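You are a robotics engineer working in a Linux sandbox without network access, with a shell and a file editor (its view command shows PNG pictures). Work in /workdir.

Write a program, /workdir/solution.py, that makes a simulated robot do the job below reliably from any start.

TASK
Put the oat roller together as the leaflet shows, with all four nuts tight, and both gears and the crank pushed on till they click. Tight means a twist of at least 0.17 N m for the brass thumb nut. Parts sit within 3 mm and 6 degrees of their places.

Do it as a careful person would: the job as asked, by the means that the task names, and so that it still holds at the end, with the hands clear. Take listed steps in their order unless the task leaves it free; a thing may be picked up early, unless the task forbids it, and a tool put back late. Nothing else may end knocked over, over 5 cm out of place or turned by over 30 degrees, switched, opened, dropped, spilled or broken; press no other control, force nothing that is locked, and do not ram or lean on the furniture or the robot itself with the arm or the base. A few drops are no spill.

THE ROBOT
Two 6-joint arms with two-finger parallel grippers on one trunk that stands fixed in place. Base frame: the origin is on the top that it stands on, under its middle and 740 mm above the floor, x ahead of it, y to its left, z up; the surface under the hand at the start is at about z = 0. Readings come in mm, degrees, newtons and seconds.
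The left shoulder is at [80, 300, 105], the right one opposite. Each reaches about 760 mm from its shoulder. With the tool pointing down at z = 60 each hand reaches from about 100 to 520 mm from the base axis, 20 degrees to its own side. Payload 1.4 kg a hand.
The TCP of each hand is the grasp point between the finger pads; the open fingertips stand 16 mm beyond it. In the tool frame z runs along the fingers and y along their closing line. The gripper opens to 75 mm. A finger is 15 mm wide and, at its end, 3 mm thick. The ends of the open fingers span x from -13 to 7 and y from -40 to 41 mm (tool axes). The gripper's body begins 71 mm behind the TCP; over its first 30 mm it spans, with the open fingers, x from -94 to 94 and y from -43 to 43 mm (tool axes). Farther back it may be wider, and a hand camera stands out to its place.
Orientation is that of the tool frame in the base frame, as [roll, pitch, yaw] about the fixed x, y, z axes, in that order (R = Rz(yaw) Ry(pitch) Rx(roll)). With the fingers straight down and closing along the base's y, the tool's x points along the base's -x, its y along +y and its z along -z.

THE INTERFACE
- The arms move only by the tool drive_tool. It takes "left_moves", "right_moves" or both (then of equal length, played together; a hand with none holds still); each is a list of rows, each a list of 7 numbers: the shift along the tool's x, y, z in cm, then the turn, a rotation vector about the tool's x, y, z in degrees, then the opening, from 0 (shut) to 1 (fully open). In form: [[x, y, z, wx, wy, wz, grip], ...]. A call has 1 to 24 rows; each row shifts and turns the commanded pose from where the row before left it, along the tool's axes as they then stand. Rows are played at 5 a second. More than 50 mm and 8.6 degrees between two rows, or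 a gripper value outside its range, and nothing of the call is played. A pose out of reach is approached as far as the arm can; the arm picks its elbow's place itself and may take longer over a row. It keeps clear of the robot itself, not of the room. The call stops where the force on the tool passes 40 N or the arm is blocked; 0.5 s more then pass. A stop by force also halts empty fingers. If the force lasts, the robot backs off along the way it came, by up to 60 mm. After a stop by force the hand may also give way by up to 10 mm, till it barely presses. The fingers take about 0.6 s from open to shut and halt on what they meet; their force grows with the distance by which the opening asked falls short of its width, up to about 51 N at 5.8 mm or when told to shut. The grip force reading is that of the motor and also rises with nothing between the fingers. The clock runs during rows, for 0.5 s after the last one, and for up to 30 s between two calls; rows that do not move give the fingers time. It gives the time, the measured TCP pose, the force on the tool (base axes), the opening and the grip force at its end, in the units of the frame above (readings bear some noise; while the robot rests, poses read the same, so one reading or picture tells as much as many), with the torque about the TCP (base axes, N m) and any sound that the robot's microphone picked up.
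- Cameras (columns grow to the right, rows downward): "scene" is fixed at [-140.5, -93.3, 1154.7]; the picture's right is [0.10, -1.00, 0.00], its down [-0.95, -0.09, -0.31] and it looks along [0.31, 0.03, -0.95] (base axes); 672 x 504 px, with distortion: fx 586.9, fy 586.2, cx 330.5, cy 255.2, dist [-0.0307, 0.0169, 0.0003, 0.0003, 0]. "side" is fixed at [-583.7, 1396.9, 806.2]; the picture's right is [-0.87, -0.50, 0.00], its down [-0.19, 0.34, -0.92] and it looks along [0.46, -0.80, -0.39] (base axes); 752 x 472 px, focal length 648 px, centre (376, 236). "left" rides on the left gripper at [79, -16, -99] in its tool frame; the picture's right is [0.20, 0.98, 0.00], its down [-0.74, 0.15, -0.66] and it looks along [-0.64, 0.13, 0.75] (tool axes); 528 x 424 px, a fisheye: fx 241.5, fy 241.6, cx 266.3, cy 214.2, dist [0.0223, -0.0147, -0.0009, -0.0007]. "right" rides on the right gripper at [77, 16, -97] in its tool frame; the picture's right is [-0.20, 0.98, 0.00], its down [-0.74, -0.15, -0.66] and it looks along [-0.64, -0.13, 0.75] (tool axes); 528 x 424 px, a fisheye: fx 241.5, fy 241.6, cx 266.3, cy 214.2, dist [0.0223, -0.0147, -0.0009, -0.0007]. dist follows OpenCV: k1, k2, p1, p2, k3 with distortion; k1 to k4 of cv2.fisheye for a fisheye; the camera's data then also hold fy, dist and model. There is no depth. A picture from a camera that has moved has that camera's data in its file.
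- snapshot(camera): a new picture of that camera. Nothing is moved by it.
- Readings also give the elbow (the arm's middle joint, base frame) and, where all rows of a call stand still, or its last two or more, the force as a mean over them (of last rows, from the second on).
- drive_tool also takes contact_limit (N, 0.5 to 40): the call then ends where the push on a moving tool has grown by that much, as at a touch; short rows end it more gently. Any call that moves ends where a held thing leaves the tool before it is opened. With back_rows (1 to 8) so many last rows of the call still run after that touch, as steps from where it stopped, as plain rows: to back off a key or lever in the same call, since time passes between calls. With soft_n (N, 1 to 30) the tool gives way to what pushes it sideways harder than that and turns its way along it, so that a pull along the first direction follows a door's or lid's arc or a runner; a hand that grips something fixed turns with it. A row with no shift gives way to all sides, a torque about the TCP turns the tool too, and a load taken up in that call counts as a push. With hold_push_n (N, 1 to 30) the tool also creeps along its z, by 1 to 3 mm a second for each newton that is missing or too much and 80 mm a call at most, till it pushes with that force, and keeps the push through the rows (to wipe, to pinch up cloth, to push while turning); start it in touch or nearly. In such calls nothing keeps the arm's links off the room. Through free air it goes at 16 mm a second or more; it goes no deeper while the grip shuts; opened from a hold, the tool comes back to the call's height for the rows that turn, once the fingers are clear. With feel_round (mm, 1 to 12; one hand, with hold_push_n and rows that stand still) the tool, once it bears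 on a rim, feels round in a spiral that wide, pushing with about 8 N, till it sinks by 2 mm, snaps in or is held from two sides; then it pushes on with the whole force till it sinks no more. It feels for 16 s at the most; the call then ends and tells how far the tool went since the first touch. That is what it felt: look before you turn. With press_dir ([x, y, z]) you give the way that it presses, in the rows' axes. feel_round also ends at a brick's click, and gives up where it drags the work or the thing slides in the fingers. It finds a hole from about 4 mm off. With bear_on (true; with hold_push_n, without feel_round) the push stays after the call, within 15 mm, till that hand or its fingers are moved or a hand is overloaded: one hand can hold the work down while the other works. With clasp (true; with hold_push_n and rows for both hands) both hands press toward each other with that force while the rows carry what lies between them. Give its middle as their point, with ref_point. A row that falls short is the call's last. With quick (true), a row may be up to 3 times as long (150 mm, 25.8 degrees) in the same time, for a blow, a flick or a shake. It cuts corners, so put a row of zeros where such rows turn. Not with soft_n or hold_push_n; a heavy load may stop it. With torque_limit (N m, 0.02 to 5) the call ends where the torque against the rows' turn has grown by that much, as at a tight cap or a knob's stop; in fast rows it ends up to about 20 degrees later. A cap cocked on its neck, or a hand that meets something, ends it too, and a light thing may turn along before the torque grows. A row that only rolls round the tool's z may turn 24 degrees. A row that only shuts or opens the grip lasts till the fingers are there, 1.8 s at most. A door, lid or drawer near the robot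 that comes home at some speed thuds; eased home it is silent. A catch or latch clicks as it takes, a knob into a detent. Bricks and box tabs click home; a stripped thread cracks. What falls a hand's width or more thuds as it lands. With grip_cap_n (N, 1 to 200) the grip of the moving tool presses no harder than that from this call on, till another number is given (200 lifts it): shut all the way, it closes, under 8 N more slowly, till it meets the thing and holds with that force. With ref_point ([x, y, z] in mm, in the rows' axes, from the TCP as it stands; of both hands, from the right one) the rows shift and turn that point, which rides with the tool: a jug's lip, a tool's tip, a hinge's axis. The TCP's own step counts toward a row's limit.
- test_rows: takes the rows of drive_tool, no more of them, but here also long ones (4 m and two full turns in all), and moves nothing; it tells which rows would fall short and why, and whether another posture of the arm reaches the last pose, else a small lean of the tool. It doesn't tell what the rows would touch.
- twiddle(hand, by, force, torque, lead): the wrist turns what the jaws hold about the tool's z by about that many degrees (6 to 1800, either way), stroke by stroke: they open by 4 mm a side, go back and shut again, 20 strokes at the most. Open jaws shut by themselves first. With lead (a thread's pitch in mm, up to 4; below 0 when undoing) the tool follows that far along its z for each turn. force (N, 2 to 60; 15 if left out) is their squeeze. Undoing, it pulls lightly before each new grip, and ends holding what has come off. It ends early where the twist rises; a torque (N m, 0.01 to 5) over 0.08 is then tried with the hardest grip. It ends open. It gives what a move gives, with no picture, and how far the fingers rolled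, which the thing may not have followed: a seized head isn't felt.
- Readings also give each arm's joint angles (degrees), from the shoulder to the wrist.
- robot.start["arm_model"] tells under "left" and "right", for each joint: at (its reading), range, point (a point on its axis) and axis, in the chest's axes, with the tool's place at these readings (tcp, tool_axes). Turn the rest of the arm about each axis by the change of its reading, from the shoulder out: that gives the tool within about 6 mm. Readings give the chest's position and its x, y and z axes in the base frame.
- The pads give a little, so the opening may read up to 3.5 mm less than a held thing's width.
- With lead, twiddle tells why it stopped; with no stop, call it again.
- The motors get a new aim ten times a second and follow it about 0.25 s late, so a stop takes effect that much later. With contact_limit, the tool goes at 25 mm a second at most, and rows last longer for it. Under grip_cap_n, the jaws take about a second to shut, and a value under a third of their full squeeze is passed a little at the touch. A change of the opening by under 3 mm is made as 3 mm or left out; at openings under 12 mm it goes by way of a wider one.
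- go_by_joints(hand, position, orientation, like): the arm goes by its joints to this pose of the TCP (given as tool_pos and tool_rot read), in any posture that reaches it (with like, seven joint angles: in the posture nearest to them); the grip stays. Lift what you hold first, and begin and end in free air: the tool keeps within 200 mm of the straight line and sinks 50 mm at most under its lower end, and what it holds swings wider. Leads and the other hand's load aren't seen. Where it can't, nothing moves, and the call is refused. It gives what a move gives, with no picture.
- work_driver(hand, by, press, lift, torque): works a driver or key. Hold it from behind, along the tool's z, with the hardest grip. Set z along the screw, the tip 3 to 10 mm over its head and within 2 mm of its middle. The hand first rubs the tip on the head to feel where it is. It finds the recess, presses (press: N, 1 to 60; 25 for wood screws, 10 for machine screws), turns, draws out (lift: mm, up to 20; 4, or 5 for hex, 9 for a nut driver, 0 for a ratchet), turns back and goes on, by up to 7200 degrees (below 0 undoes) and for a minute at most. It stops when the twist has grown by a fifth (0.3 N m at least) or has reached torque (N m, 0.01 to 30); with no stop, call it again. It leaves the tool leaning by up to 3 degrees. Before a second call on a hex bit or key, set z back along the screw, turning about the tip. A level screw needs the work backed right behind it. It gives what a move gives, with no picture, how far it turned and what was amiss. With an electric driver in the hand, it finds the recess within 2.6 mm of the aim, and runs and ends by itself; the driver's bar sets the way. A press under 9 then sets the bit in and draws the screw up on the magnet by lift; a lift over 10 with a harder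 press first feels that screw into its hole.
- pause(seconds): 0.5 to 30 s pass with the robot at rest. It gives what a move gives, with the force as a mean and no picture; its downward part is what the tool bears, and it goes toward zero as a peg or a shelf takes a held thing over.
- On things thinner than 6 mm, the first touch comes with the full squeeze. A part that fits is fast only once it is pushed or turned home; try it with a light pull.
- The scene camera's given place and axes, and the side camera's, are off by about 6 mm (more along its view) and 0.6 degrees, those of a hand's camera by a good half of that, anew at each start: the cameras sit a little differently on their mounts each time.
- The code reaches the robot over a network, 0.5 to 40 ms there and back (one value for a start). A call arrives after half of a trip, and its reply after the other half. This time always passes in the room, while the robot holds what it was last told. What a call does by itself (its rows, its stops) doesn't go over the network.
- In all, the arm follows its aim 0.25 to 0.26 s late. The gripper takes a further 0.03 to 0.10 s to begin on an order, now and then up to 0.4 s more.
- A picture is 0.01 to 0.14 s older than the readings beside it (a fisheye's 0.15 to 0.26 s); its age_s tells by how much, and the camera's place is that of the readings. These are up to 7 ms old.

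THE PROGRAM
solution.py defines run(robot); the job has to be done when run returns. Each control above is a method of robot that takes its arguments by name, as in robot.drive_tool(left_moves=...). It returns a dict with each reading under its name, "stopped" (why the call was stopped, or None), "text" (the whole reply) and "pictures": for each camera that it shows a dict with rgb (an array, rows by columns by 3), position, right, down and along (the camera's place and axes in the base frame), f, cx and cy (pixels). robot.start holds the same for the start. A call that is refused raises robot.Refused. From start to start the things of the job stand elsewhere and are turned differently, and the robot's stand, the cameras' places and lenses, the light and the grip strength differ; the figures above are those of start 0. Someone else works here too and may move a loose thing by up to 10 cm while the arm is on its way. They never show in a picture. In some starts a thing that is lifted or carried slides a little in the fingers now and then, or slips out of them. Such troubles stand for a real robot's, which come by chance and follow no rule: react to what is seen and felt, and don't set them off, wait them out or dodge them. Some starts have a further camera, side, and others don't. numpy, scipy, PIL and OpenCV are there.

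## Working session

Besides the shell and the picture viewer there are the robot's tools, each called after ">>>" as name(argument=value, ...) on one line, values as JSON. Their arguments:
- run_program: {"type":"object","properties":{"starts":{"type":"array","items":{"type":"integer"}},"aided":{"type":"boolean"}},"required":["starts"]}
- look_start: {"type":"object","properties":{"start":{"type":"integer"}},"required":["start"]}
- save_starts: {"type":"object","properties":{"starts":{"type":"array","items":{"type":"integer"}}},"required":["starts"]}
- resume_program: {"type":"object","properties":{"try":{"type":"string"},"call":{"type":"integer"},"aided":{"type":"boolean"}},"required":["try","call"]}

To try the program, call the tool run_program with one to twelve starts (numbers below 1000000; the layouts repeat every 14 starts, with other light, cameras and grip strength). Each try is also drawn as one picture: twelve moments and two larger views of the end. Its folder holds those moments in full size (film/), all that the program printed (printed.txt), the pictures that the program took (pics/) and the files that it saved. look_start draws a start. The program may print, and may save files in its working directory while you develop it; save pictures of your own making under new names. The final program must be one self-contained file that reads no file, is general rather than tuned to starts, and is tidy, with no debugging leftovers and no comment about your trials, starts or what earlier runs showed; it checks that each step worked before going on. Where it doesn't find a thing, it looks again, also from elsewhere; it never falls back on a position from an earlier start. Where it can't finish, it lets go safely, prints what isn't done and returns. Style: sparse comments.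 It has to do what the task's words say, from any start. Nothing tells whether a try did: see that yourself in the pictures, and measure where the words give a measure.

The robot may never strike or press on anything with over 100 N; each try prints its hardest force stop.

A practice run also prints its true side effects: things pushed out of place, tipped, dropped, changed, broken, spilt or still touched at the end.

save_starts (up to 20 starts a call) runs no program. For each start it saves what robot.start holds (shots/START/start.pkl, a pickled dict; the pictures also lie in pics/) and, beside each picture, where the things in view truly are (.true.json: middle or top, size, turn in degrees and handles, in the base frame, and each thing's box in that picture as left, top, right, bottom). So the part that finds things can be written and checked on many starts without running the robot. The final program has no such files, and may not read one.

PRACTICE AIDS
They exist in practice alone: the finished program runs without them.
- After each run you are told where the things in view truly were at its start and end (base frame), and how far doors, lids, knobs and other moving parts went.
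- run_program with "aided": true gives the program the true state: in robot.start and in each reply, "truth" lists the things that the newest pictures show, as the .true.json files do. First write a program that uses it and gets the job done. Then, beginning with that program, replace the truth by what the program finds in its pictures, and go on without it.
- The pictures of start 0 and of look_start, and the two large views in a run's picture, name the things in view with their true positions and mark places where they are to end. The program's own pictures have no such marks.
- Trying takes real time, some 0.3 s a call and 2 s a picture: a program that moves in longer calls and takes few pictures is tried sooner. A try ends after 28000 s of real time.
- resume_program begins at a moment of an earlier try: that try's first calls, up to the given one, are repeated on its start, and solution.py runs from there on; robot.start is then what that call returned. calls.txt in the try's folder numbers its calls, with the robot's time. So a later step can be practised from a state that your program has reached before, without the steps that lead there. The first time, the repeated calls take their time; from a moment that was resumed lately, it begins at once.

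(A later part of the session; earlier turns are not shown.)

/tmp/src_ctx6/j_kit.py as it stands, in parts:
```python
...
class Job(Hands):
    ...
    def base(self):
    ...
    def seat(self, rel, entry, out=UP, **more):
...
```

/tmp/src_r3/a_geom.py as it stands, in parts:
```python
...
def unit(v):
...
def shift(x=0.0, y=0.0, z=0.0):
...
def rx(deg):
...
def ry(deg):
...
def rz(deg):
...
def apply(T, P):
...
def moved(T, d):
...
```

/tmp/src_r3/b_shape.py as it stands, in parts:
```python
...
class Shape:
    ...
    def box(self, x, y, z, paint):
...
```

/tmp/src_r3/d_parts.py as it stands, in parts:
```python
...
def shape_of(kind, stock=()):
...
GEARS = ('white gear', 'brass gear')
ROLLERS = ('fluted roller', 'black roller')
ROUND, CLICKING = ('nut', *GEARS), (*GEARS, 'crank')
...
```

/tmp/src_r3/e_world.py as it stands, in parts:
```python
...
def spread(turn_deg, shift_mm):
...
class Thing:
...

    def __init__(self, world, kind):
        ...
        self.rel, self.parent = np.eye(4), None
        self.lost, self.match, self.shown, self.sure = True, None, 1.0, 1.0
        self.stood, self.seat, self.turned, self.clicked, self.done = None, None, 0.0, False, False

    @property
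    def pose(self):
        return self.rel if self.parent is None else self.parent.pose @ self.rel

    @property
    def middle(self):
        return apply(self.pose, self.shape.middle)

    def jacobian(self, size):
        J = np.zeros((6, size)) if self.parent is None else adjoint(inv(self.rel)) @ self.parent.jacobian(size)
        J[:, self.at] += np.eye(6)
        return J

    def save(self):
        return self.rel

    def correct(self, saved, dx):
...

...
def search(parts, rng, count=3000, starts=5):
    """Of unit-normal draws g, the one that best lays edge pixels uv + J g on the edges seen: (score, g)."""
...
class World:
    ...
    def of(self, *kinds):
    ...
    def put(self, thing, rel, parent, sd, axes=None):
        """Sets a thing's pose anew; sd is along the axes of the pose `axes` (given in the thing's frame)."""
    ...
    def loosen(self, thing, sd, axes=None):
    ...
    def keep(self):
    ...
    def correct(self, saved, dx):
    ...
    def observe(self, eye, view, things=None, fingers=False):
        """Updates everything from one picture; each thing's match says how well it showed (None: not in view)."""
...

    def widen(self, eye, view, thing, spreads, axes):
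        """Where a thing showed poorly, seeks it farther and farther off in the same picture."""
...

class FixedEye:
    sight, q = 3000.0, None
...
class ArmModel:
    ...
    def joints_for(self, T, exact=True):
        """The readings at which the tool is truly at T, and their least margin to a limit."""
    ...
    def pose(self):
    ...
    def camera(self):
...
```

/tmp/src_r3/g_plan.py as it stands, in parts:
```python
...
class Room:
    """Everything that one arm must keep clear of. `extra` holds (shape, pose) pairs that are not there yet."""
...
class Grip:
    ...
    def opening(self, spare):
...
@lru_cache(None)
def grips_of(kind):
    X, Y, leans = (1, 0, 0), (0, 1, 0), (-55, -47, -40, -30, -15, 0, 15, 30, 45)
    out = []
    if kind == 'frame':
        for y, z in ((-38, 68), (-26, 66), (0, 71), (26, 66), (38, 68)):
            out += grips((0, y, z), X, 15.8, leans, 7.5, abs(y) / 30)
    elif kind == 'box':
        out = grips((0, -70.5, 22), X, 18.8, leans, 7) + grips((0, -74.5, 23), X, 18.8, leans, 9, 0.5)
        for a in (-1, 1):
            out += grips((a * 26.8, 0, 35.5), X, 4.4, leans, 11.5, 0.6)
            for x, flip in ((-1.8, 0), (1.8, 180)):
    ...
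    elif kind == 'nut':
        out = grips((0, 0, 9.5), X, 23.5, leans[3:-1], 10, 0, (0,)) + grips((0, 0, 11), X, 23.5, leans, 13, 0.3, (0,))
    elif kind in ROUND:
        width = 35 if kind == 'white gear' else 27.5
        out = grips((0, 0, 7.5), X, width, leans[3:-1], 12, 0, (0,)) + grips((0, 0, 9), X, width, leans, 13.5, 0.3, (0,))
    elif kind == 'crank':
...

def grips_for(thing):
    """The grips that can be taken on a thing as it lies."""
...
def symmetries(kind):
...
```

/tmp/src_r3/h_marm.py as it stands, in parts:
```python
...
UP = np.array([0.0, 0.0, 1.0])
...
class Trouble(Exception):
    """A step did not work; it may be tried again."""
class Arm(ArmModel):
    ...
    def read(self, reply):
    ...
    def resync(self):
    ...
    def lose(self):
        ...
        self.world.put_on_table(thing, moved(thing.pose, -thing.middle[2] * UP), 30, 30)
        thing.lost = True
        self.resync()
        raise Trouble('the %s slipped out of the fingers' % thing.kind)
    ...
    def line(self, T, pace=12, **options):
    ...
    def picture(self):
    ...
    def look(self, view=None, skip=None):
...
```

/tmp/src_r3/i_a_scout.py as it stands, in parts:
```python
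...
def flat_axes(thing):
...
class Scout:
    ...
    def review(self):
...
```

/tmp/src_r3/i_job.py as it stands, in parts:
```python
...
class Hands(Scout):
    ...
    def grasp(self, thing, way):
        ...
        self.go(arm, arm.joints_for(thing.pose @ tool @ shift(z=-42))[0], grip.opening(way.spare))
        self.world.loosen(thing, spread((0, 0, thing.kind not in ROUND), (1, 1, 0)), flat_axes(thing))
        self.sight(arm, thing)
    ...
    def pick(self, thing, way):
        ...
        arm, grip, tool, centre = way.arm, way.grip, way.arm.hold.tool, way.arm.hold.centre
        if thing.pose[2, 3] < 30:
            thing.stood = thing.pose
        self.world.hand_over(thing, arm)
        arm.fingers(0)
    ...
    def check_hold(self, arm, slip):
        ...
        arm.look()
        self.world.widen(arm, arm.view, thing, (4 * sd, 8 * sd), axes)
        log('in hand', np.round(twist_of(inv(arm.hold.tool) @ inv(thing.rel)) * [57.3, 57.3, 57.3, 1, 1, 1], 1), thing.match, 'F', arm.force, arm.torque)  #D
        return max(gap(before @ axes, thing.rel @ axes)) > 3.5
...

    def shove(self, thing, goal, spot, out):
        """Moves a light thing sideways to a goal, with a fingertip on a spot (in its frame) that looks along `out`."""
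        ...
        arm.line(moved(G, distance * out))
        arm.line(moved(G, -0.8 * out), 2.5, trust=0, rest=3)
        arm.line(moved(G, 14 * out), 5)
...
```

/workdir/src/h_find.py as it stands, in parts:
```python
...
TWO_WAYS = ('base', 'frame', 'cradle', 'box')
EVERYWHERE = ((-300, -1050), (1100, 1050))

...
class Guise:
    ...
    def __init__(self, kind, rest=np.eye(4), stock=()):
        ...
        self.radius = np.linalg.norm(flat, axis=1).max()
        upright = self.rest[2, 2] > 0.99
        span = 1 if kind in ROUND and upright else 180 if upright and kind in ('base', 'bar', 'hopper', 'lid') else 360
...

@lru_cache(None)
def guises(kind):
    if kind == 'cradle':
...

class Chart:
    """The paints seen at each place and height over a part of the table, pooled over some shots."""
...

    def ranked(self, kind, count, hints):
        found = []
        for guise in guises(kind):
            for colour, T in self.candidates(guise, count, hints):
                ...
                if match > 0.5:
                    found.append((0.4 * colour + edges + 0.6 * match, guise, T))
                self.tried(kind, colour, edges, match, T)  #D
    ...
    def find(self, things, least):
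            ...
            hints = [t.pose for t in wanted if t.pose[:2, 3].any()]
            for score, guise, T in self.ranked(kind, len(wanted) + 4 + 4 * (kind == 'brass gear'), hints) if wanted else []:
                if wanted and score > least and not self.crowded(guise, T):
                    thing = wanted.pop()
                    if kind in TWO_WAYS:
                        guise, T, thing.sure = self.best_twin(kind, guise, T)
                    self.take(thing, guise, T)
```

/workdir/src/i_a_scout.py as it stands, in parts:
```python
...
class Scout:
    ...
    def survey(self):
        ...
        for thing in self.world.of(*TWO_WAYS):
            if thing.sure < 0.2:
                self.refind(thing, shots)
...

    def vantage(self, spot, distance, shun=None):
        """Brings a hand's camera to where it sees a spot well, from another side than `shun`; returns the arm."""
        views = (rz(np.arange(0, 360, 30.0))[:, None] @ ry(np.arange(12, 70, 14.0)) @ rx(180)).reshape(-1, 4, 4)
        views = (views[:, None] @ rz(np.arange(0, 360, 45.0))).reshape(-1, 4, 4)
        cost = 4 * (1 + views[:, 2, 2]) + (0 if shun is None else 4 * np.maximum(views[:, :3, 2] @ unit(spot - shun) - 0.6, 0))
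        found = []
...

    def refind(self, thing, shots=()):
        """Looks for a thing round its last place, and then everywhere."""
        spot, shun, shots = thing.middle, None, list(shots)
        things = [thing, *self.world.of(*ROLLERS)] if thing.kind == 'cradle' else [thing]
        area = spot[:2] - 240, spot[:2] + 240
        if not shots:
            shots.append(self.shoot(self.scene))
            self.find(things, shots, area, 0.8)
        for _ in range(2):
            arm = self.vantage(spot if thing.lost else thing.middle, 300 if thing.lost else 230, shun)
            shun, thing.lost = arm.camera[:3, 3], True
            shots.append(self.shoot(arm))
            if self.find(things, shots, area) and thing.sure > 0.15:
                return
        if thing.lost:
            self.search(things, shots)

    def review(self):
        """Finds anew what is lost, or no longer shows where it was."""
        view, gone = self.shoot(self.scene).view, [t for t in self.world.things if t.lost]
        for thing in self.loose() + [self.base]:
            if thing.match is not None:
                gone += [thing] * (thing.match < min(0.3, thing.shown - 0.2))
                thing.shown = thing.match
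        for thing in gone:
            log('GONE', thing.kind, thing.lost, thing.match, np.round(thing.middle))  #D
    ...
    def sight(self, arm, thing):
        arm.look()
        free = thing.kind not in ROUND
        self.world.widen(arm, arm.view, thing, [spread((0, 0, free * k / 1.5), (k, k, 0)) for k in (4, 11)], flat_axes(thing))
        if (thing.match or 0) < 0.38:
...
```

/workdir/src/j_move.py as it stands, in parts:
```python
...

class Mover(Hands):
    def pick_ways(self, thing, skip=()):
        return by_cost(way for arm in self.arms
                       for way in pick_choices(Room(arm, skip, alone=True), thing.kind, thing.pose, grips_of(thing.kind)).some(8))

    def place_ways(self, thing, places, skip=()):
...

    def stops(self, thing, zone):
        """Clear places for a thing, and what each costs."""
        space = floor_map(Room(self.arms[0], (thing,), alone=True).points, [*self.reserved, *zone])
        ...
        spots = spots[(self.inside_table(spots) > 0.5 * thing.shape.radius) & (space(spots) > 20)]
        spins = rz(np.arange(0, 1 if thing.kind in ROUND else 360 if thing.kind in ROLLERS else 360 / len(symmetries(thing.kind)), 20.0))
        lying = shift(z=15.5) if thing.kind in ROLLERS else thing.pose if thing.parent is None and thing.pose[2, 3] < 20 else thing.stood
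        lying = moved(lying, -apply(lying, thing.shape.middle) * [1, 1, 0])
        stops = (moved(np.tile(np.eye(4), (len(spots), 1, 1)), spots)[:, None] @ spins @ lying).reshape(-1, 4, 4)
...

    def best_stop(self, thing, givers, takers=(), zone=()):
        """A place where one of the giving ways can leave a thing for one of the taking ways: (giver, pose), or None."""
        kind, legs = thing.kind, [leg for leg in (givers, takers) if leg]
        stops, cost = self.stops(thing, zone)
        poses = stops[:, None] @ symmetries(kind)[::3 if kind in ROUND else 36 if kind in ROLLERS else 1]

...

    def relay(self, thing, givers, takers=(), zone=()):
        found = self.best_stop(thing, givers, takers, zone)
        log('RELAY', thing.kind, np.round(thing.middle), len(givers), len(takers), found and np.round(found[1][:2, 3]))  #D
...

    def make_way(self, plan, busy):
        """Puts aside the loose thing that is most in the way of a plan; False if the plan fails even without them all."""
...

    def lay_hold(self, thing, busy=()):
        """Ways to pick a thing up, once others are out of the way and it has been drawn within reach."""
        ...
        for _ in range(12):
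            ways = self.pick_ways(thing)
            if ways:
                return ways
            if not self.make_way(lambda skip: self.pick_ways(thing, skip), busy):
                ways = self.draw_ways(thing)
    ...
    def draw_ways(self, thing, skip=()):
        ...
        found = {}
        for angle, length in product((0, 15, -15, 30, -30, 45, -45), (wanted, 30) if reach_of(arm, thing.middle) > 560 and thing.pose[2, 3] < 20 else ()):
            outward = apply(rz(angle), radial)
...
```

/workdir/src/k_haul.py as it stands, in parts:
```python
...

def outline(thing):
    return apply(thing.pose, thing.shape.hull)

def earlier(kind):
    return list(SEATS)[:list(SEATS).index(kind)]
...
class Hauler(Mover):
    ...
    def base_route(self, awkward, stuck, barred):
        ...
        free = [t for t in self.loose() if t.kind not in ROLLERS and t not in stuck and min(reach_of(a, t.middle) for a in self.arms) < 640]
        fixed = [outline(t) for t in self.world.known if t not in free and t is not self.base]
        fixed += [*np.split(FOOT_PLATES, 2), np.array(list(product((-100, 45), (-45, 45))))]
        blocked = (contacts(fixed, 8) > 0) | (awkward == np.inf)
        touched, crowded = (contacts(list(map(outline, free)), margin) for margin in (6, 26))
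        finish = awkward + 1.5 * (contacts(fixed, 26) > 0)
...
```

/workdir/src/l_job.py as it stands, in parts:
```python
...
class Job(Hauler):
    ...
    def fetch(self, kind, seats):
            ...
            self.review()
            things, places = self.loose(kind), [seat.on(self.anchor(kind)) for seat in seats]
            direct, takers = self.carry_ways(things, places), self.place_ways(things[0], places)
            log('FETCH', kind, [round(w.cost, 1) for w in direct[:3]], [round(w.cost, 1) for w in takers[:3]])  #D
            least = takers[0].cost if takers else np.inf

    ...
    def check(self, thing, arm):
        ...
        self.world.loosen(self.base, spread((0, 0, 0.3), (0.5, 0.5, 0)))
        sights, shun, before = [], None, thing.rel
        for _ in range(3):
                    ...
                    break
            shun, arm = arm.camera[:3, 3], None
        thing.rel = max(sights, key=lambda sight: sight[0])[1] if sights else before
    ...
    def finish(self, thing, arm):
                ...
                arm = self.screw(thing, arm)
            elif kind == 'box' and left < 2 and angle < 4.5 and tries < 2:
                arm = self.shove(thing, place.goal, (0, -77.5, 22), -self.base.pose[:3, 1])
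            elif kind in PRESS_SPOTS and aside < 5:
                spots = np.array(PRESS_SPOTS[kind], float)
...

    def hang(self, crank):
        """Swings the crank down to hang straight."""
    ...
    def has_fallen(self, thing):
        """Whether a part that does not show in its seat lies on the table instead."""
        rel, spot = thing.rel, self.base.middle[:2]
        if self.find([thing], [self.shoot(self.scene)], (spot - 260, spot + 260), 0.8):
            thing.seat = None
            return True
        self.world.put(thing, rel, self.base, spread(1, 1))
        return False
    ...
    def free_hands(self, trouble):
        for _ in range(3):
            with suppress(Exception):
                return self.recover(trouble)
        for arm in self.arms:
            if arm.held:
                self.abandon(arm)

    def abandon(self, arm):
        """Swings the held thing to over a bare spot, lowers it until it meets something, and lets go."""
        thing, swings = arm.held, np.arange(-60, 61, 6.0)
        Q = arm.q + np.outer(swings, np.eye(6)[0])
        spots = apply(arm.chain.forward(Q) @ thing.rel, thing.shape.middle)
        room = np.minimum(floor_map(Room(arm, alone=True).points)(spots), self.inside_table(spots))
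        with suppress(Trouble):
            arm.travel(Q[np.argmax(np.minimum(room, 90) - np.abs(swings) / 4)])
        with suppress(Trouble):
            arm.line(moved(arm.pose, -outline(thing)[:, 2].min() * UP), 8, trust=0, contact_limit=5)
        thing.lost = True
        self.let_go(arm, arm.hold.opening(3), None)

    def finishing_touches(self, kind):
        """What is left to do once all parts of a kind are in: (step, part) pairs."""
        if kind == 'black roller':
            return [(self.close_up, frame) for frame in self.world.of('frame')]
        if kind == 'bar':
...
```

```bash
cd /workdir; ls shots | head -3; python3 -c "
import json
d=json.load(open('shots/0/pics/000_scene.true.json'))
for t in (d if isinstance(d,list) else d.get('things',d)): print(t)
" 2>&1 | cut -c1-250
```

```text
0
1
10
{'name': 'oat roller base', 'centre': [205.0, -101.0, 62.0], 'size': [170.0, 144.0, 124.0], 'yaw': 3.0, 'tilt': 0, 'foot_top_z': [0.0, 124.0], 'box': [308, 226, 382, 310]}
{'name': 'side frame', 'centre': [300.0, 202.0, 41.0], 'size': [30.0, 108.0, 82.0], 'yaw': -70.0, 'tilt': 0, 'foot_top_z': [0.0, 82.0], 'box': [190, 172, 220, 235]}
{'name': 'bearing bar', 'centre': [394.0, 218.0, 11.0], 'size': [16.0, 108.0, 21.0], 'yaw': -4.0, 'tilt': 0, 'foot_top_z': [0.0, 21.0], 'box': [183, 161, 233, 178]}
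{'name': 'side frame', 'centre': [124.0, 23.0, 41.0], 'size': [30.0, 108.0, 82.0], 'yaw': 73.0, 'tilt': 0, 'foot_top_z': [0.0, 82.0], 'box': [263, 264, 298, 326]}
{'name': 'bearing bar', 'centre': [230.0, 408.0, 11.0], 'size': [16.0, 108.0, 21.0], 'yaw': -134.0, 'tilt': 0, 'foot_top_z': [0.0, 21.0], 'box': [82, 213, 130, 249]}
{'name': 'fluted roller', 'centre': [275.0, -310.0, 26.0], 'size': [31.0, 31.0, 120.0], 'yaw': -169.0, 'tilt': 90, 'foot_top_z': [8.0, 43.0], 'box': [421, 235, 451, 252]}
{'name': 'black roller', 'centre': [333.0, -292.0, 26.0], 'size': [31.0, 31.0, 106.0], 'yaw': -169.0, 'tilt': 90, 'foot_top_z': [8.0, 43.0], 'box': [417, 207, 454, 225]}
{'name': 'oat hopper', 'centre': [429.0, -135.0, 38.0], 'size': [108.0, 92.0, 76.0], 'yaw': 166.0, 'tilt': 0, 'foot_top_z': [0.0, 76.0], 'box': [344, 128, 402, 194]}
{'name': 'hopper lid', 'centre': [290.0, -485.0, 17.0], 'size': [112.0, 96.0, 33.0], 'yaw': -42.0, 'tilt': 0, 'foot_top_z': [0.0, 33.0], 'box': [505, 215, 566, 281]}
{'name': 'flake box', 'centre': [473.0, 33.0, 20.0], 'size': [58.0, 138.0, 40.0], 'yaw': -166.0, 'tilt': 0, 'foot_top_z': [0.0, 40.0], 'box': [265, 124, 330, 161]}
{'name': 'brass gear', 'centre': [190.0, -245.0, 6.0], 'size': [27.0, 27.0, 12.0], 'yaw': 75.0, 'tilt': 0, 'foot_top_z': [0.0, 12.0], 'box': [407, 273, 422, 289]}
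{'name': 'white gear', 'centre': [477.0, -321.0, 6.0], 'size': [35.0, 35.0, 12.0], 'yaw': 146.0, 'tilt': 0, 'foot_top_z': [0.0, 12.0], 'box': [447, 152, 463, 169]}
{'name': 'roller crank', 'centre': [127.0, -444.0, 11.0], 'size': [77.0, 22.0, 61.0], 'yaw': 2.0, 'tilt': 90, 'foot_top_z': [0.0, 22.0], 'box': [495, 302, 528, 340]}
{'name': 'brass thumb nut', 'centre': [343.0, 98.0, 8.0], 'size': [24.0, 24.0, 15.0], 'yaw': 111.0, 'tilt': 0, 'foot_top_z': [0.0, 15.0], 'box': [253, 190, 265, 202]}
{'name': 'brass thumb nut', 'centre': [253.0, 102.0, 8.0], 'size': [24.0, 24.0, 15.0], 'yaw': 91.0, 'tilt': 0, 'foot_top_z': [0.0, 15.0], 'box': [245, 229, 257, 241]}
{'name': 'brass thumb nut', 'centre': [256.0, 324.0, 8.0], 'size': [24.0, 24.0, 15.0], 'yaw': 29.0, 'tilt': 0, 'foot_top_z': [0.0, 15.0], 'box': [140, 217, 154, 230]}
```

```bash
cd /workdir; ls runs/026_start79/ov | sort -n | tr '\n' ' ' | cut -c1-900; python3 mont.py 026_start79 3 1.3 346 354 404 585 617 619 crop=330,250,730,600
```

```text
5.jpg 7.jpg 10.jpg 12.jpg 14.jpg 18.jpg 20.jpg 24.jpg 26.jpg 31.jpg 34.jpg 36.jpg 44.jpg 47.jpg 49.jpg 57.jpg 60.jpg 62.jpg 70.jpg 74.jpg 76.jpg 89.jpg 93.jpg 95.jpg 101.jpg 103.jpg 105.jpg 118.jpg 122.jpg 124.jpg 131.jpg 133.jpg 138.jpg 141.jpg 143.jpg 150.jpg 152.jpg 154.jpg 167.jpg 171.jpg 173.jpg 179.jpg 181.jpg 183.jpg 195.jpg 200.jpg 202.jpg 211.jpg 214.jpg 216.jpg 224.jpg 228.jpg 230.jpg 236.jpg 239.jpg 241.jpg 250.jpg 254.jpg 260.jpg 264.jpg 270.jpg 274.jpg 276.jpg 280.jpg 282.jpg 284.jpg 295.jpg 301.jpg 303.jpg 307.jpg 310.jpg 312.jpg 319.jpg 323.jpg 330.jpg 334.jpg 336.jpg 342.jpg 344.jpg 346.jpg 352.jpg 354.jpg 389.jpg 394.jpg 396.jpg 400.jpg 402.jpg 404.jpg 415.jpg 418.jpg 445.jpg 450.jpg 452.jpg 456.jpg 458.jpg 460.jpg 471.jpg 473.jpg 509.jpg 513.jpg 515.jpg 520.jpg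 522.jpg 524.jpg 534.jpg 541.jpg 544.jpg 572.jpg 576.jpg 578.jpg 583.jpg 586.jpg 588.jpg 601.jpg 604.jpg 609.jp
none 585
none 617
none 619[ WARN:0@0.024] global loadsave.cpp:275 findDecoder imread_('runs/026_start79/ov/585.jpg'): can't open/read file: check file path/integrity
[ WARN:0@0.024] global loadsave.cpp:275 findDecoder imread_('runs/026_start79/ov/617.jpg'): can't open/read file: check file path/integrity
[ WARN:0@0.024] global loadsave.cpp:275 findDecoder imread_('runs/026_start79/ov/619.jpg'): can't open/read file: check file path/integrity
```

View /tmp/m.png

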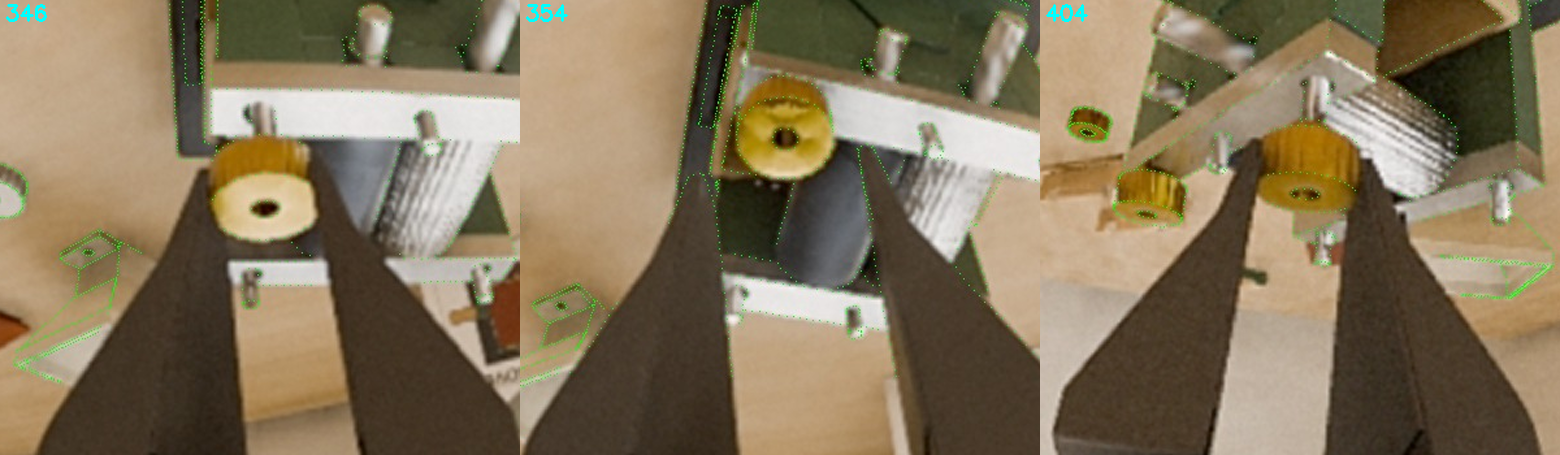

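```bash
cd /workdir; cp -r src /tmp/src_r4a
cat > /tmp/p1.py <<'E'
import sys; sys.path.insert(0,'/workdir')
from ed import *
S='src/i_a_scout.py'
sub(S,"""(0 if shun is None else 4 * np.maximum(views[:, :3, 2] @ unit(spot - shun) - 0.6, 0))""",
 """sum(np.clip(12 * (views[:, :3, 2] @ unit(spot - eye) - 0.75), 0, 3) for eye in shun)""")
sub(S,"""def vantage(self, spot, distance, shun=None):
        \"\"\"Brings a hand's camera to where it sees a spot well, from another side than `shun`; returns the arm.\"\"\"""",
"""def vantage(self, spot, distance, shun=()):
        \"\"\"Brings a hand's camera to where it sees a spot well, from another side than the places `shun`; returns the arm.\"\"\"""")
between(S,"    def refind(self","    def review(self",'''    def refind(self, thing, shots=()):
        """Looks for a thing round its last place, and then everywhere, until it is plain how it lies."""
        spot, shots, eyes, missed = thing.middle, list(shots), [], 0
        things = [thing, *self.world.of(*ROLLERS)] if thing.kind == 'cradle' else [thing]
        if not shots:
            shots.append(self.shoot(self.scene))
            self.find(things, shots, EVERYWHERE if thing.dropped else (spot[:2] - 240, spot[:2] + 240), 0.8)
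        for _ in range(6):
            if thing.lost and missed >= 2:
                thing.dropped, eyes, missed = thing.kind in TUMBLES, [], 0
                self.search(things, shots)
            spot = spot if thing.lost else thing.middle
            arm = self.vantage(spot, 300 if thing.lost else 230 if thing.shape.radius > 25 else 170, eyes)
            thing.lost = True
            eyes.append(arm.camera[:3, 3])
            shots.append(self.shoot(arm))
            if not self.find(things, shots, (spot[:2] - 240, spot[:2] + 240)):
                missed += 1
            elif len(eyes) > thing.dropped and thing.sure > (0.3 if thing is self.base else 0.15) or len(eyes) > 2 + (thing is self.base):
                thing.dropped = False
                return
        if thing.lost:
            raise Trouble('not found: ' + thing.kind)

''')
sub(S,"""            if thing.sure < 0.2:""","""            if thing.sure < (0.4 if thing is self.base else 0.2):""")
sub(S,"""        free = thing.kind not in ROUND
        self.world.widen(arm, arm.view, thing, [spread((0, 0, free * k / 1.5), (k, k, 0)) for k in (4, 11)], flat_axes(thing))""",
"""        self.world.widen(arm, arm.view, thing, [spread((0, 0, thing.turn_shows * k / 1.5), (k, k, 0)) for k in (4, 11)], flat_axes(thing))""")
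W='src/e_world.py'
sub(W,"""        self.lost, self.match, self.shown, self.sure = True, None, 1.0, 1.0""","""        self.lost, self.dropped, self.match, self.shown, self.sure = True, False, None, 1.0, 1.0""")
sub(W,"""    def jacobian(self, size):
        J = np.zeros((6, size)) if self.parent is None""","""    @property
    def outline(self):
        return apply(self.pose, self.shape.hull)

    @property
    def on_table(self):
        return self.outline[:, 2].min() < 6

    @property
    def turn_shows(self):
        return self.kind not in ROUND or abs(self.pose[2, 2]) < 0.9

    def jacobian(self, size):
        J = np.zeros((6, size)) if self.parent is None""")
between(W,"    def widen(self","class FixedEye",'''    def widen(self, eye, view, thing, spreads, axes, enough=0.62):
        """Where a thing showed poorly, seeks it farther and farther off in the same picture."""
        for sd in spreads:
            match, middle, saved, P = thing.match, thing.middle, self.keep(), self.P.copy()
            if match is None or match > min(enough, 0.47 if thing.kind in GEARS else 1):
                break
            self.loosen(thing, sd, axes)
            self.observe(eye, view, [thing])
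            jump = np.linalg.norm(thing.middle - middle) * (thing.parent is eye)
            if (thing.match or 0) < max(match + 0.06 + min(0.01 * jump, 0.14), 0.47):
                thing.match, self.P = match, P
                self.correct(saved, np.zeros(len(P)))


''')
J='src/i_job.py'
sub(J,"""spread((0, 0, thing.kind not in ROUND), (1, 1, 0))""","""spread((0, 0, thing.turn_shows), (1, 1, 0))""")
sub(J,"""        if thing.pose[2, 3] < 30:
            thing.stood = thing.pose
""","""        arm.hold.origin, arm.hold.match = arm.pose, thing.match or 0
        if thing.outline[:, 2].min() < 14:
            thing.stood = thing.pose
""")
sub(J,"""        self.world.widen(arm, arm.view, thing, (4 * sd, 8 * sd), axes)
""","""        swung = sd * (1, 8, 1, 1, 1, 1)
        self.world.widen(arm, arm.view, thing, (swung, 4 * sd, 8 * sd), axes, np.clip(arm.hold.match - 0.14, 0.42, 0.62))
        arm.hold.match = max(arm.hold.match, thing.match or 0)
""")
M='src/h_marm.py'
sub(M,"""        thing.lost = True
        self.resync()""","""        thing.lost = thing.dropped = True
        self.resync()""")
V='src/j_move.py'
sub(V,"""spread((0, 0, thing.kind not in ROUND), (1, 1, 0))""","""spread((0, 0, thing.turn_shows), (1, 1, 0))""")
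sub(V,"""> 560 and thing.pose[2, 3] < 20 else""","""> 560 and thing.on_table else""")
sub(V,"""    def pick_ways(self, thing, skip=()):
        return by_cost(way for arm in self.arms
                       for way in pick_choices(Room(arm, skip, alone=True), thing.kind, thing.pose, grips_of(thing.kind)).some(8))
""","""    def pick_ways(self, thing, skip=(), grips=None):
        grips = grips or grips_of(thing.kind, has_toppled(thing))
        return by_cost(way for arm in self.arms for way in pick_choices(Room(arm, skip, alone=True), thing.kind, thing.pose, grips).some(8))
""")
sub(V,"""    def stops(self, thing, zone):
        \"\"\"Clear places for a thing, and what each costs.\"\"\"""","""    def stops(self, thing, zone, lying):
        \"\"\"Clear places for a thing that is to lie in some way, and what each costs.\"\"\"""")
between(V,"        spins = rz(np.arange(0, 1 if","        lying = moved(lying,","""        spins = rz(np.arange(0, 360 / len(symmetries(thing.kind)) if abs(lying[2, 2]) > 0.9 and thing.kind not in ROLLERS else 360, 20.0))
""")
sub(V,"""    def best_stop(self, thing, givers, takers=(), zone=()):""","""    def best_stop(self, thing, givers, takers=(), zone=(), rest=None):""")
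sub(V,"""        stops, cost = self.stops(thing, zone)
""","""        if rest is None:
            rest = shift(z=15.5) if kind in ROLLERS else thing.pose if thing.parent is None and thing.on_table else thing.stood
        stops, cost = self.stops(thing, zone, rest)
""")
sub(V,"""    def relay(self, thing, givers, takers=(), zone=()):
        found = self.best_stop(thing, givers, takers, zone)""","""    def relay(self, thing, givers, takers=(), zone=(), rest=None):
        found = self.best_stop(thing, givers, takers, zone, rest)""")
sub(V,"""    def make_way(self, plan, busy):""","""    def right(self, thing):
        \"\"\"Turns a toppled thing one side nearer to upright; False if there is no way to.\"\"\"
        kind = thing.kind
        for rest in sorted((guise.rest for guise in guises(kind, True)), key=lambda T: -uprightness(kind, T)):
            grips = [g for g in grips_of(kind, True) if from_above(kind, thing.pose, g) and from_above(kind, rest, g)]
            if grips and uprightness(kind, rest) > uprightness(kind, thing.pose) + 0.3:
                if self.relay(thing, self.lay_hold(thing, (), grips), rest=rest):
                    return True
        return False

    def make_way(self, plan, busy):""")
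sub(V,"""    def lay_hold(self, thing, busy=()):""","""    def lay_hold(self, thing, busy=(), grips=None):""")
sub(V,"""            ways = self.pick_ways(thing)
            if ways:""","""            ways = self.pick_ways(thing, (), grips)
            if ways:""")
sub(V,"""lambda skip: self.pick_ways(thing, skip), busy""","""lambda skip: self.pick_ways(thing, skip, grips), busy""")
sub(V,"""class Mover(Hands):""","""def uprightness(kind, T):
    return 1.0 if kind not in TUMBLES else max(T[2, :3] @ guise.rest[2, :3] for guise in guises(kind))


def has_toppled(thing):
    return thing.on_table and uprightness(thing.kind, thing.pose) < 0.9


class Mover(Hands):""")
G='src/g_plan.py'
sub(G,"""def grips_of(kind):
    X, Y, leans = (1, 0, 0), (0, 1, 0), (-55, -47, -40, -30, -15, 0, 15, 30, 45)
    out = []
""","""def grips_of(kind, toppled=False):
    X, Y, leans = (1, 0, 0), (0, 1, 0), (-55, -47, -40, -30, -15, 0, 15, 30, 45)
    out = spare_grips(kind) if toppled else []
""")
s=open(G).read()
s=s.replace("        out = grips((0, -70.5","        out += grips((0, -70.5").replace("        out = grips((0, 0, 9.5)","        out += grips((0, 0, 9.5)").replace("        out = grips((0, 0, 7.5)","        out += grips((0, 0, 7.5)")
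open(G,'w').write(s)
sub(G,"""@lru_cache(None)
def grips_of(""","""def spare_grips(kind):
    \"\"\"Further grips, for a thing that lies on its side or its head.\"\"\"
    X, Y, aslant, from_below = (1, 0, 0), (0, 1, 0), (-60, -50, -40, -30, 30, 40, 50), (-145, -135, -125, 125, 135)
    if kind == 'frame':
        return grips((0, 0, 76), Y, 21, aslant, 11)
    if kind == 'box':
        knob = grips((0, -70.5, 22), X, 18.8, (-30, -15, 0, 15, 30), 9)
        turns = shift(z=22) @ ry(np.array([-135.0, -45, 45, 135])) @ shift(z=-22)
        return [Grip(T @ g.tool, g.centre, g.width, g.cost) for T, g in product(turns, knob)]
    found = grips((0, 0, 14), Y, 41.2, from_below, 9) if kind == 'hopper' else grips((0, 0, 9), X, 23.5, from_below, 13) * (kind == 'nut')
    return [Grip(g.tool, g.centre, g.width, 1) for g in found]


@lru_cache(None)
def grips_of(""")
between(G,"def grips_for(thing)","@lru_cache(None)\ndef symmetries",'''def from_above(kind, T, grip):
    return (T @ symmetries(kind) @ grip.tool)[:, 2, 2].min() < -0.25


def grips_for(thing):
    """The grips that can be taken on a thing as it lies."""
    return [g for g in grips_of(thing.kind) if from_above(thing.kind, thing.pose, g)]


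''')
F='src/h_find.py'
sub(F,"""EVERYWHERE = ""","""TUMBLES = {'frame': ((-1, 0, 0), (1, 0, 0), (0, -1, 0), (0, 1, 0)), 'box': ((-1, 0, 0), (1, 0, 0), (0, 1, 0), (0, 0, 1)),
           'bar': ((1, 0, 0),), 'nut': ((1, 0, 0), (0, 0, 1)), 'white gear': ((1, 0, 0),), 'brass gear': ((1, 0, 0),),
           'crank': ((-1, 0, 0),), 'hopper': ((1, 0, 0), (0, 1, 0), (0, 0, 1))}
EVERYWHERE = """)
sub(F,"upright = self.rest[2, 2] > 0.99","upright = abs(self.rest[2, 2]) > 0.99")
between(F,"@lru_cache(None)\ndef guises","class Chart",'''def resting(shape, down):
    """How a shape lies on the face of its hull that is met going `down` from its middle."""
    faces = ConvexHull(shape.hull).equations
    normal = faces[np.argmin(faces[:, :3] @ down / (faces @ np.r_[shape.middle, 1])), :3]
    side = unit(np.cross(normal, (0.01, 1, 0.01) if abs(normal[1]) < 0.7 else (1, 0, 0)))
    return pose([side, np.cross(side, normal), -normal])


@lru_cache(None)
def guises(kind, fallen=False):
    if fallen:
        return guises(kind) + [Guise(kind, resting(shape_of(kind), down)) for down in TUMBLES.get(kind, ())]
    if kind == 'cradle':
        return [Guise(kind, stock=stock) for stock in (ROLLERS, ROLLERS[::-1])]
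    return [Guise(kind, rx(a)) for a in (90, -90)] if kind == 'crank' else [Guise(kind)]


''')
sub(F,"""    def ranked(self, kind, count, hints):
        found = []
        for guise in guises(kind):""","""    def ranked(self, kind, count, hints, fallen):
        found = []
        for guise in guises(kind, fallen):""")
sub(F,"""                    found.append((0.4 * colour + edges + 0.6 * match, guise, T))""","""                    found.append((0.4 * colour + edges + 0.6 * match - 0.03 * (guise not in guises(kind)), guise, T))""")
sub(F,"""            for score, guise, T in self.ranked(kind, len(wanted) + 4 + 4 * (kind == 'brass gear'), hints) if wanted else []:""",
"""            count, fallen = len(wanted) + 4 + 4 * (kind == 'brass gear'), any(t.dropped for t in wanted)
            for score, guise, T in self.ranked(kind, count, hints, fallen) if wanted else []:""")
sub(F,"""                    if kind in TWO_WAYS:
                        guise, T, thing.sure = self.best_twin(kind, guise, T)""","""                    thing.sure = 1.0
                    if kind in TWO_WAYS and guise in guises(kind):
                        guise, T, thing.sure = self.best_twin(kind, guise, T)""")
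K='src/k_haul.py'
between(K,"def outline(thing)","def earlier(kind)","")
s=open(K).read()
s=s.replace("[outline(t) for t in self.world.known","[t.outline for t in self.world.known").replace("list(map(outline, free))","[t.outline for t in free]")
open(K,'w').write(s)
L='src/l_job.py'
sub(L,"""            things, places = self.loose(kind), [seat.on(self.anchor(kind)) for seat in seats]
""","""            things, places = self.loose(kind), [seat.on(self.anchor(kind)) for seat in seats]
            if any(self.right(thing) for thing in things if has_toppled(thing)):
                continue
""")
sub(L,"""        sights, shun, before = [], None, thing.rel""","""        sights, shun, before = [], [], thing.rel""")
sub(L,"""            shun, arm = arm.camera[:3, 3], None""","""            shun, arm = shun + [arm.camera[:3, 3]], None""")
sub(L,"""        rel, spot = thing.rel, self.base.middle[:2]
        if self.find([thing], [self.shoot(self.scene)], (spot - 260, spot + 260), 0.8):
            thing.seat = None
            return True
""","""        rel, spot, thing.dropped = thing.rel, self.base.middle[:2], True
        if self.find([thing], [self.shoot(self.scene)], (spot - 260, spot + 260), 0.8):
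            thing.seat, thing.lost = None, True
            return True
        thing.dropped = False
""")
between(L,"    def abandon(self","    def finishing_touches",'''    def abandon(self, arm):
        """Takes the held thing back to where it was picked up, lowers it until it meets something, and lets go."""
        thing, T = arm.held, arm.hold.origin
        rise = max(-apply(T @ thing.rel, thing.shape.hull)[:, 2].min(), 0)
        ways = [arm.joints_for(moved(T, (rise + height) * UP)) for height in (20, 40, 10)]
        for q, _ in sorted(ways, key=lambda way: way[1] < 0):
            with suppress(Trouble):
                self.go(arm, q)
                break
        for share in (1, 0.8, 0.6, 0.4):
            with suppress(Trouble):
                arm.line(moved(arm.pose, share * (T[2, 3] - arm.pose[2, 3]) * UP), 4, trust=0, contact_limit=5 + arm.load)
                break
        thing.lost = thing.dropped = True
        self.let_go(arm, arm.hold.opening(4), None)

''')
sub(L,"""        if kind == 'black roller':
            return [(self.close_up""","""        if kind == 'box':
            return [(self.push_in, box) for box in self.world.of('box')]
        if kind == 'black roller':
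            return [(self.close_up""")
sub(L,"""            elif kind == 'box' and left < 2 and angle < 4.5 and tries < 2:
                arm = self.shove(thing, place.goal, (0, -77.5, 22), -self.base.pose[:3, 1])
""","""            elif kind == 'box' and left < 2 and angle < 4.5 and tries < 2:
                arm = self.push_in(thing)
""")
sub(L,"""    def hang(self, crank):""","""    def push_in(self, box):
        \"\"\"Pushes the box by its knob up against the back stop.\"\"\"
        arm = self.shove(box, self.base.pose @ box.seat.goal, (0, -77.5, 22), -self.base.pose[:3, 1], 3.5)
        self.world.put(box, box.seat.goal, self.base, box.seat.play)
        arm.look()
        show_truth(self, 'box')  #D
        return arm

    def hang(self, crank):""")
sub(J,"""    def shove(self, thing, goal, spot, out):""","""    def shove(self, thing, goal, spot, out, past=0.8):""")
sub(J,"""moved(G, -0.8 * out), 2.5""","""moved(G, -past * out), 2.5""")
sub(L,"""            with suppress(Exception):
                return self.recover(trouble)
""","""            with suppress(Exception):
                return self.recover(trouble)
            log('RECOVERY FAILED')  #D
""")
E
python3 /tmp/p1.py; grep -n "outline(" src/*.py; sh mk.sh; cat dev.py
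```

```text
src/e_world.py:28:    def outline(self):
import glob,pickle,time,json,sys
for f in sorted(glob.glob('/workdir/src/*.py')): exec(compile(open(f).read(),f,'exec'))
from tr import *
np.set_printoptions(suppress=True,linewidth=200,precision=2,legacy='1.25')
exec(open('/workdir/truthpose.py').read())
def T_of(o,s): return pose(Rotation.from_euler('xyz',o[s+'_tool_rot'],degrees=True).as_matrix(),o[s+'_tool_pos'])
def tile(ims,n):
    ims=list(ims)
    while len(ims)%n: ims.append(ims[0]*0)
    return np.vstack([np.hstack(ims[i:i+n]) for i in range(0,len(ims),n)])
def gam(im,g=0.7): return (255*(im/255.)**g).astype(np.uint8)
```

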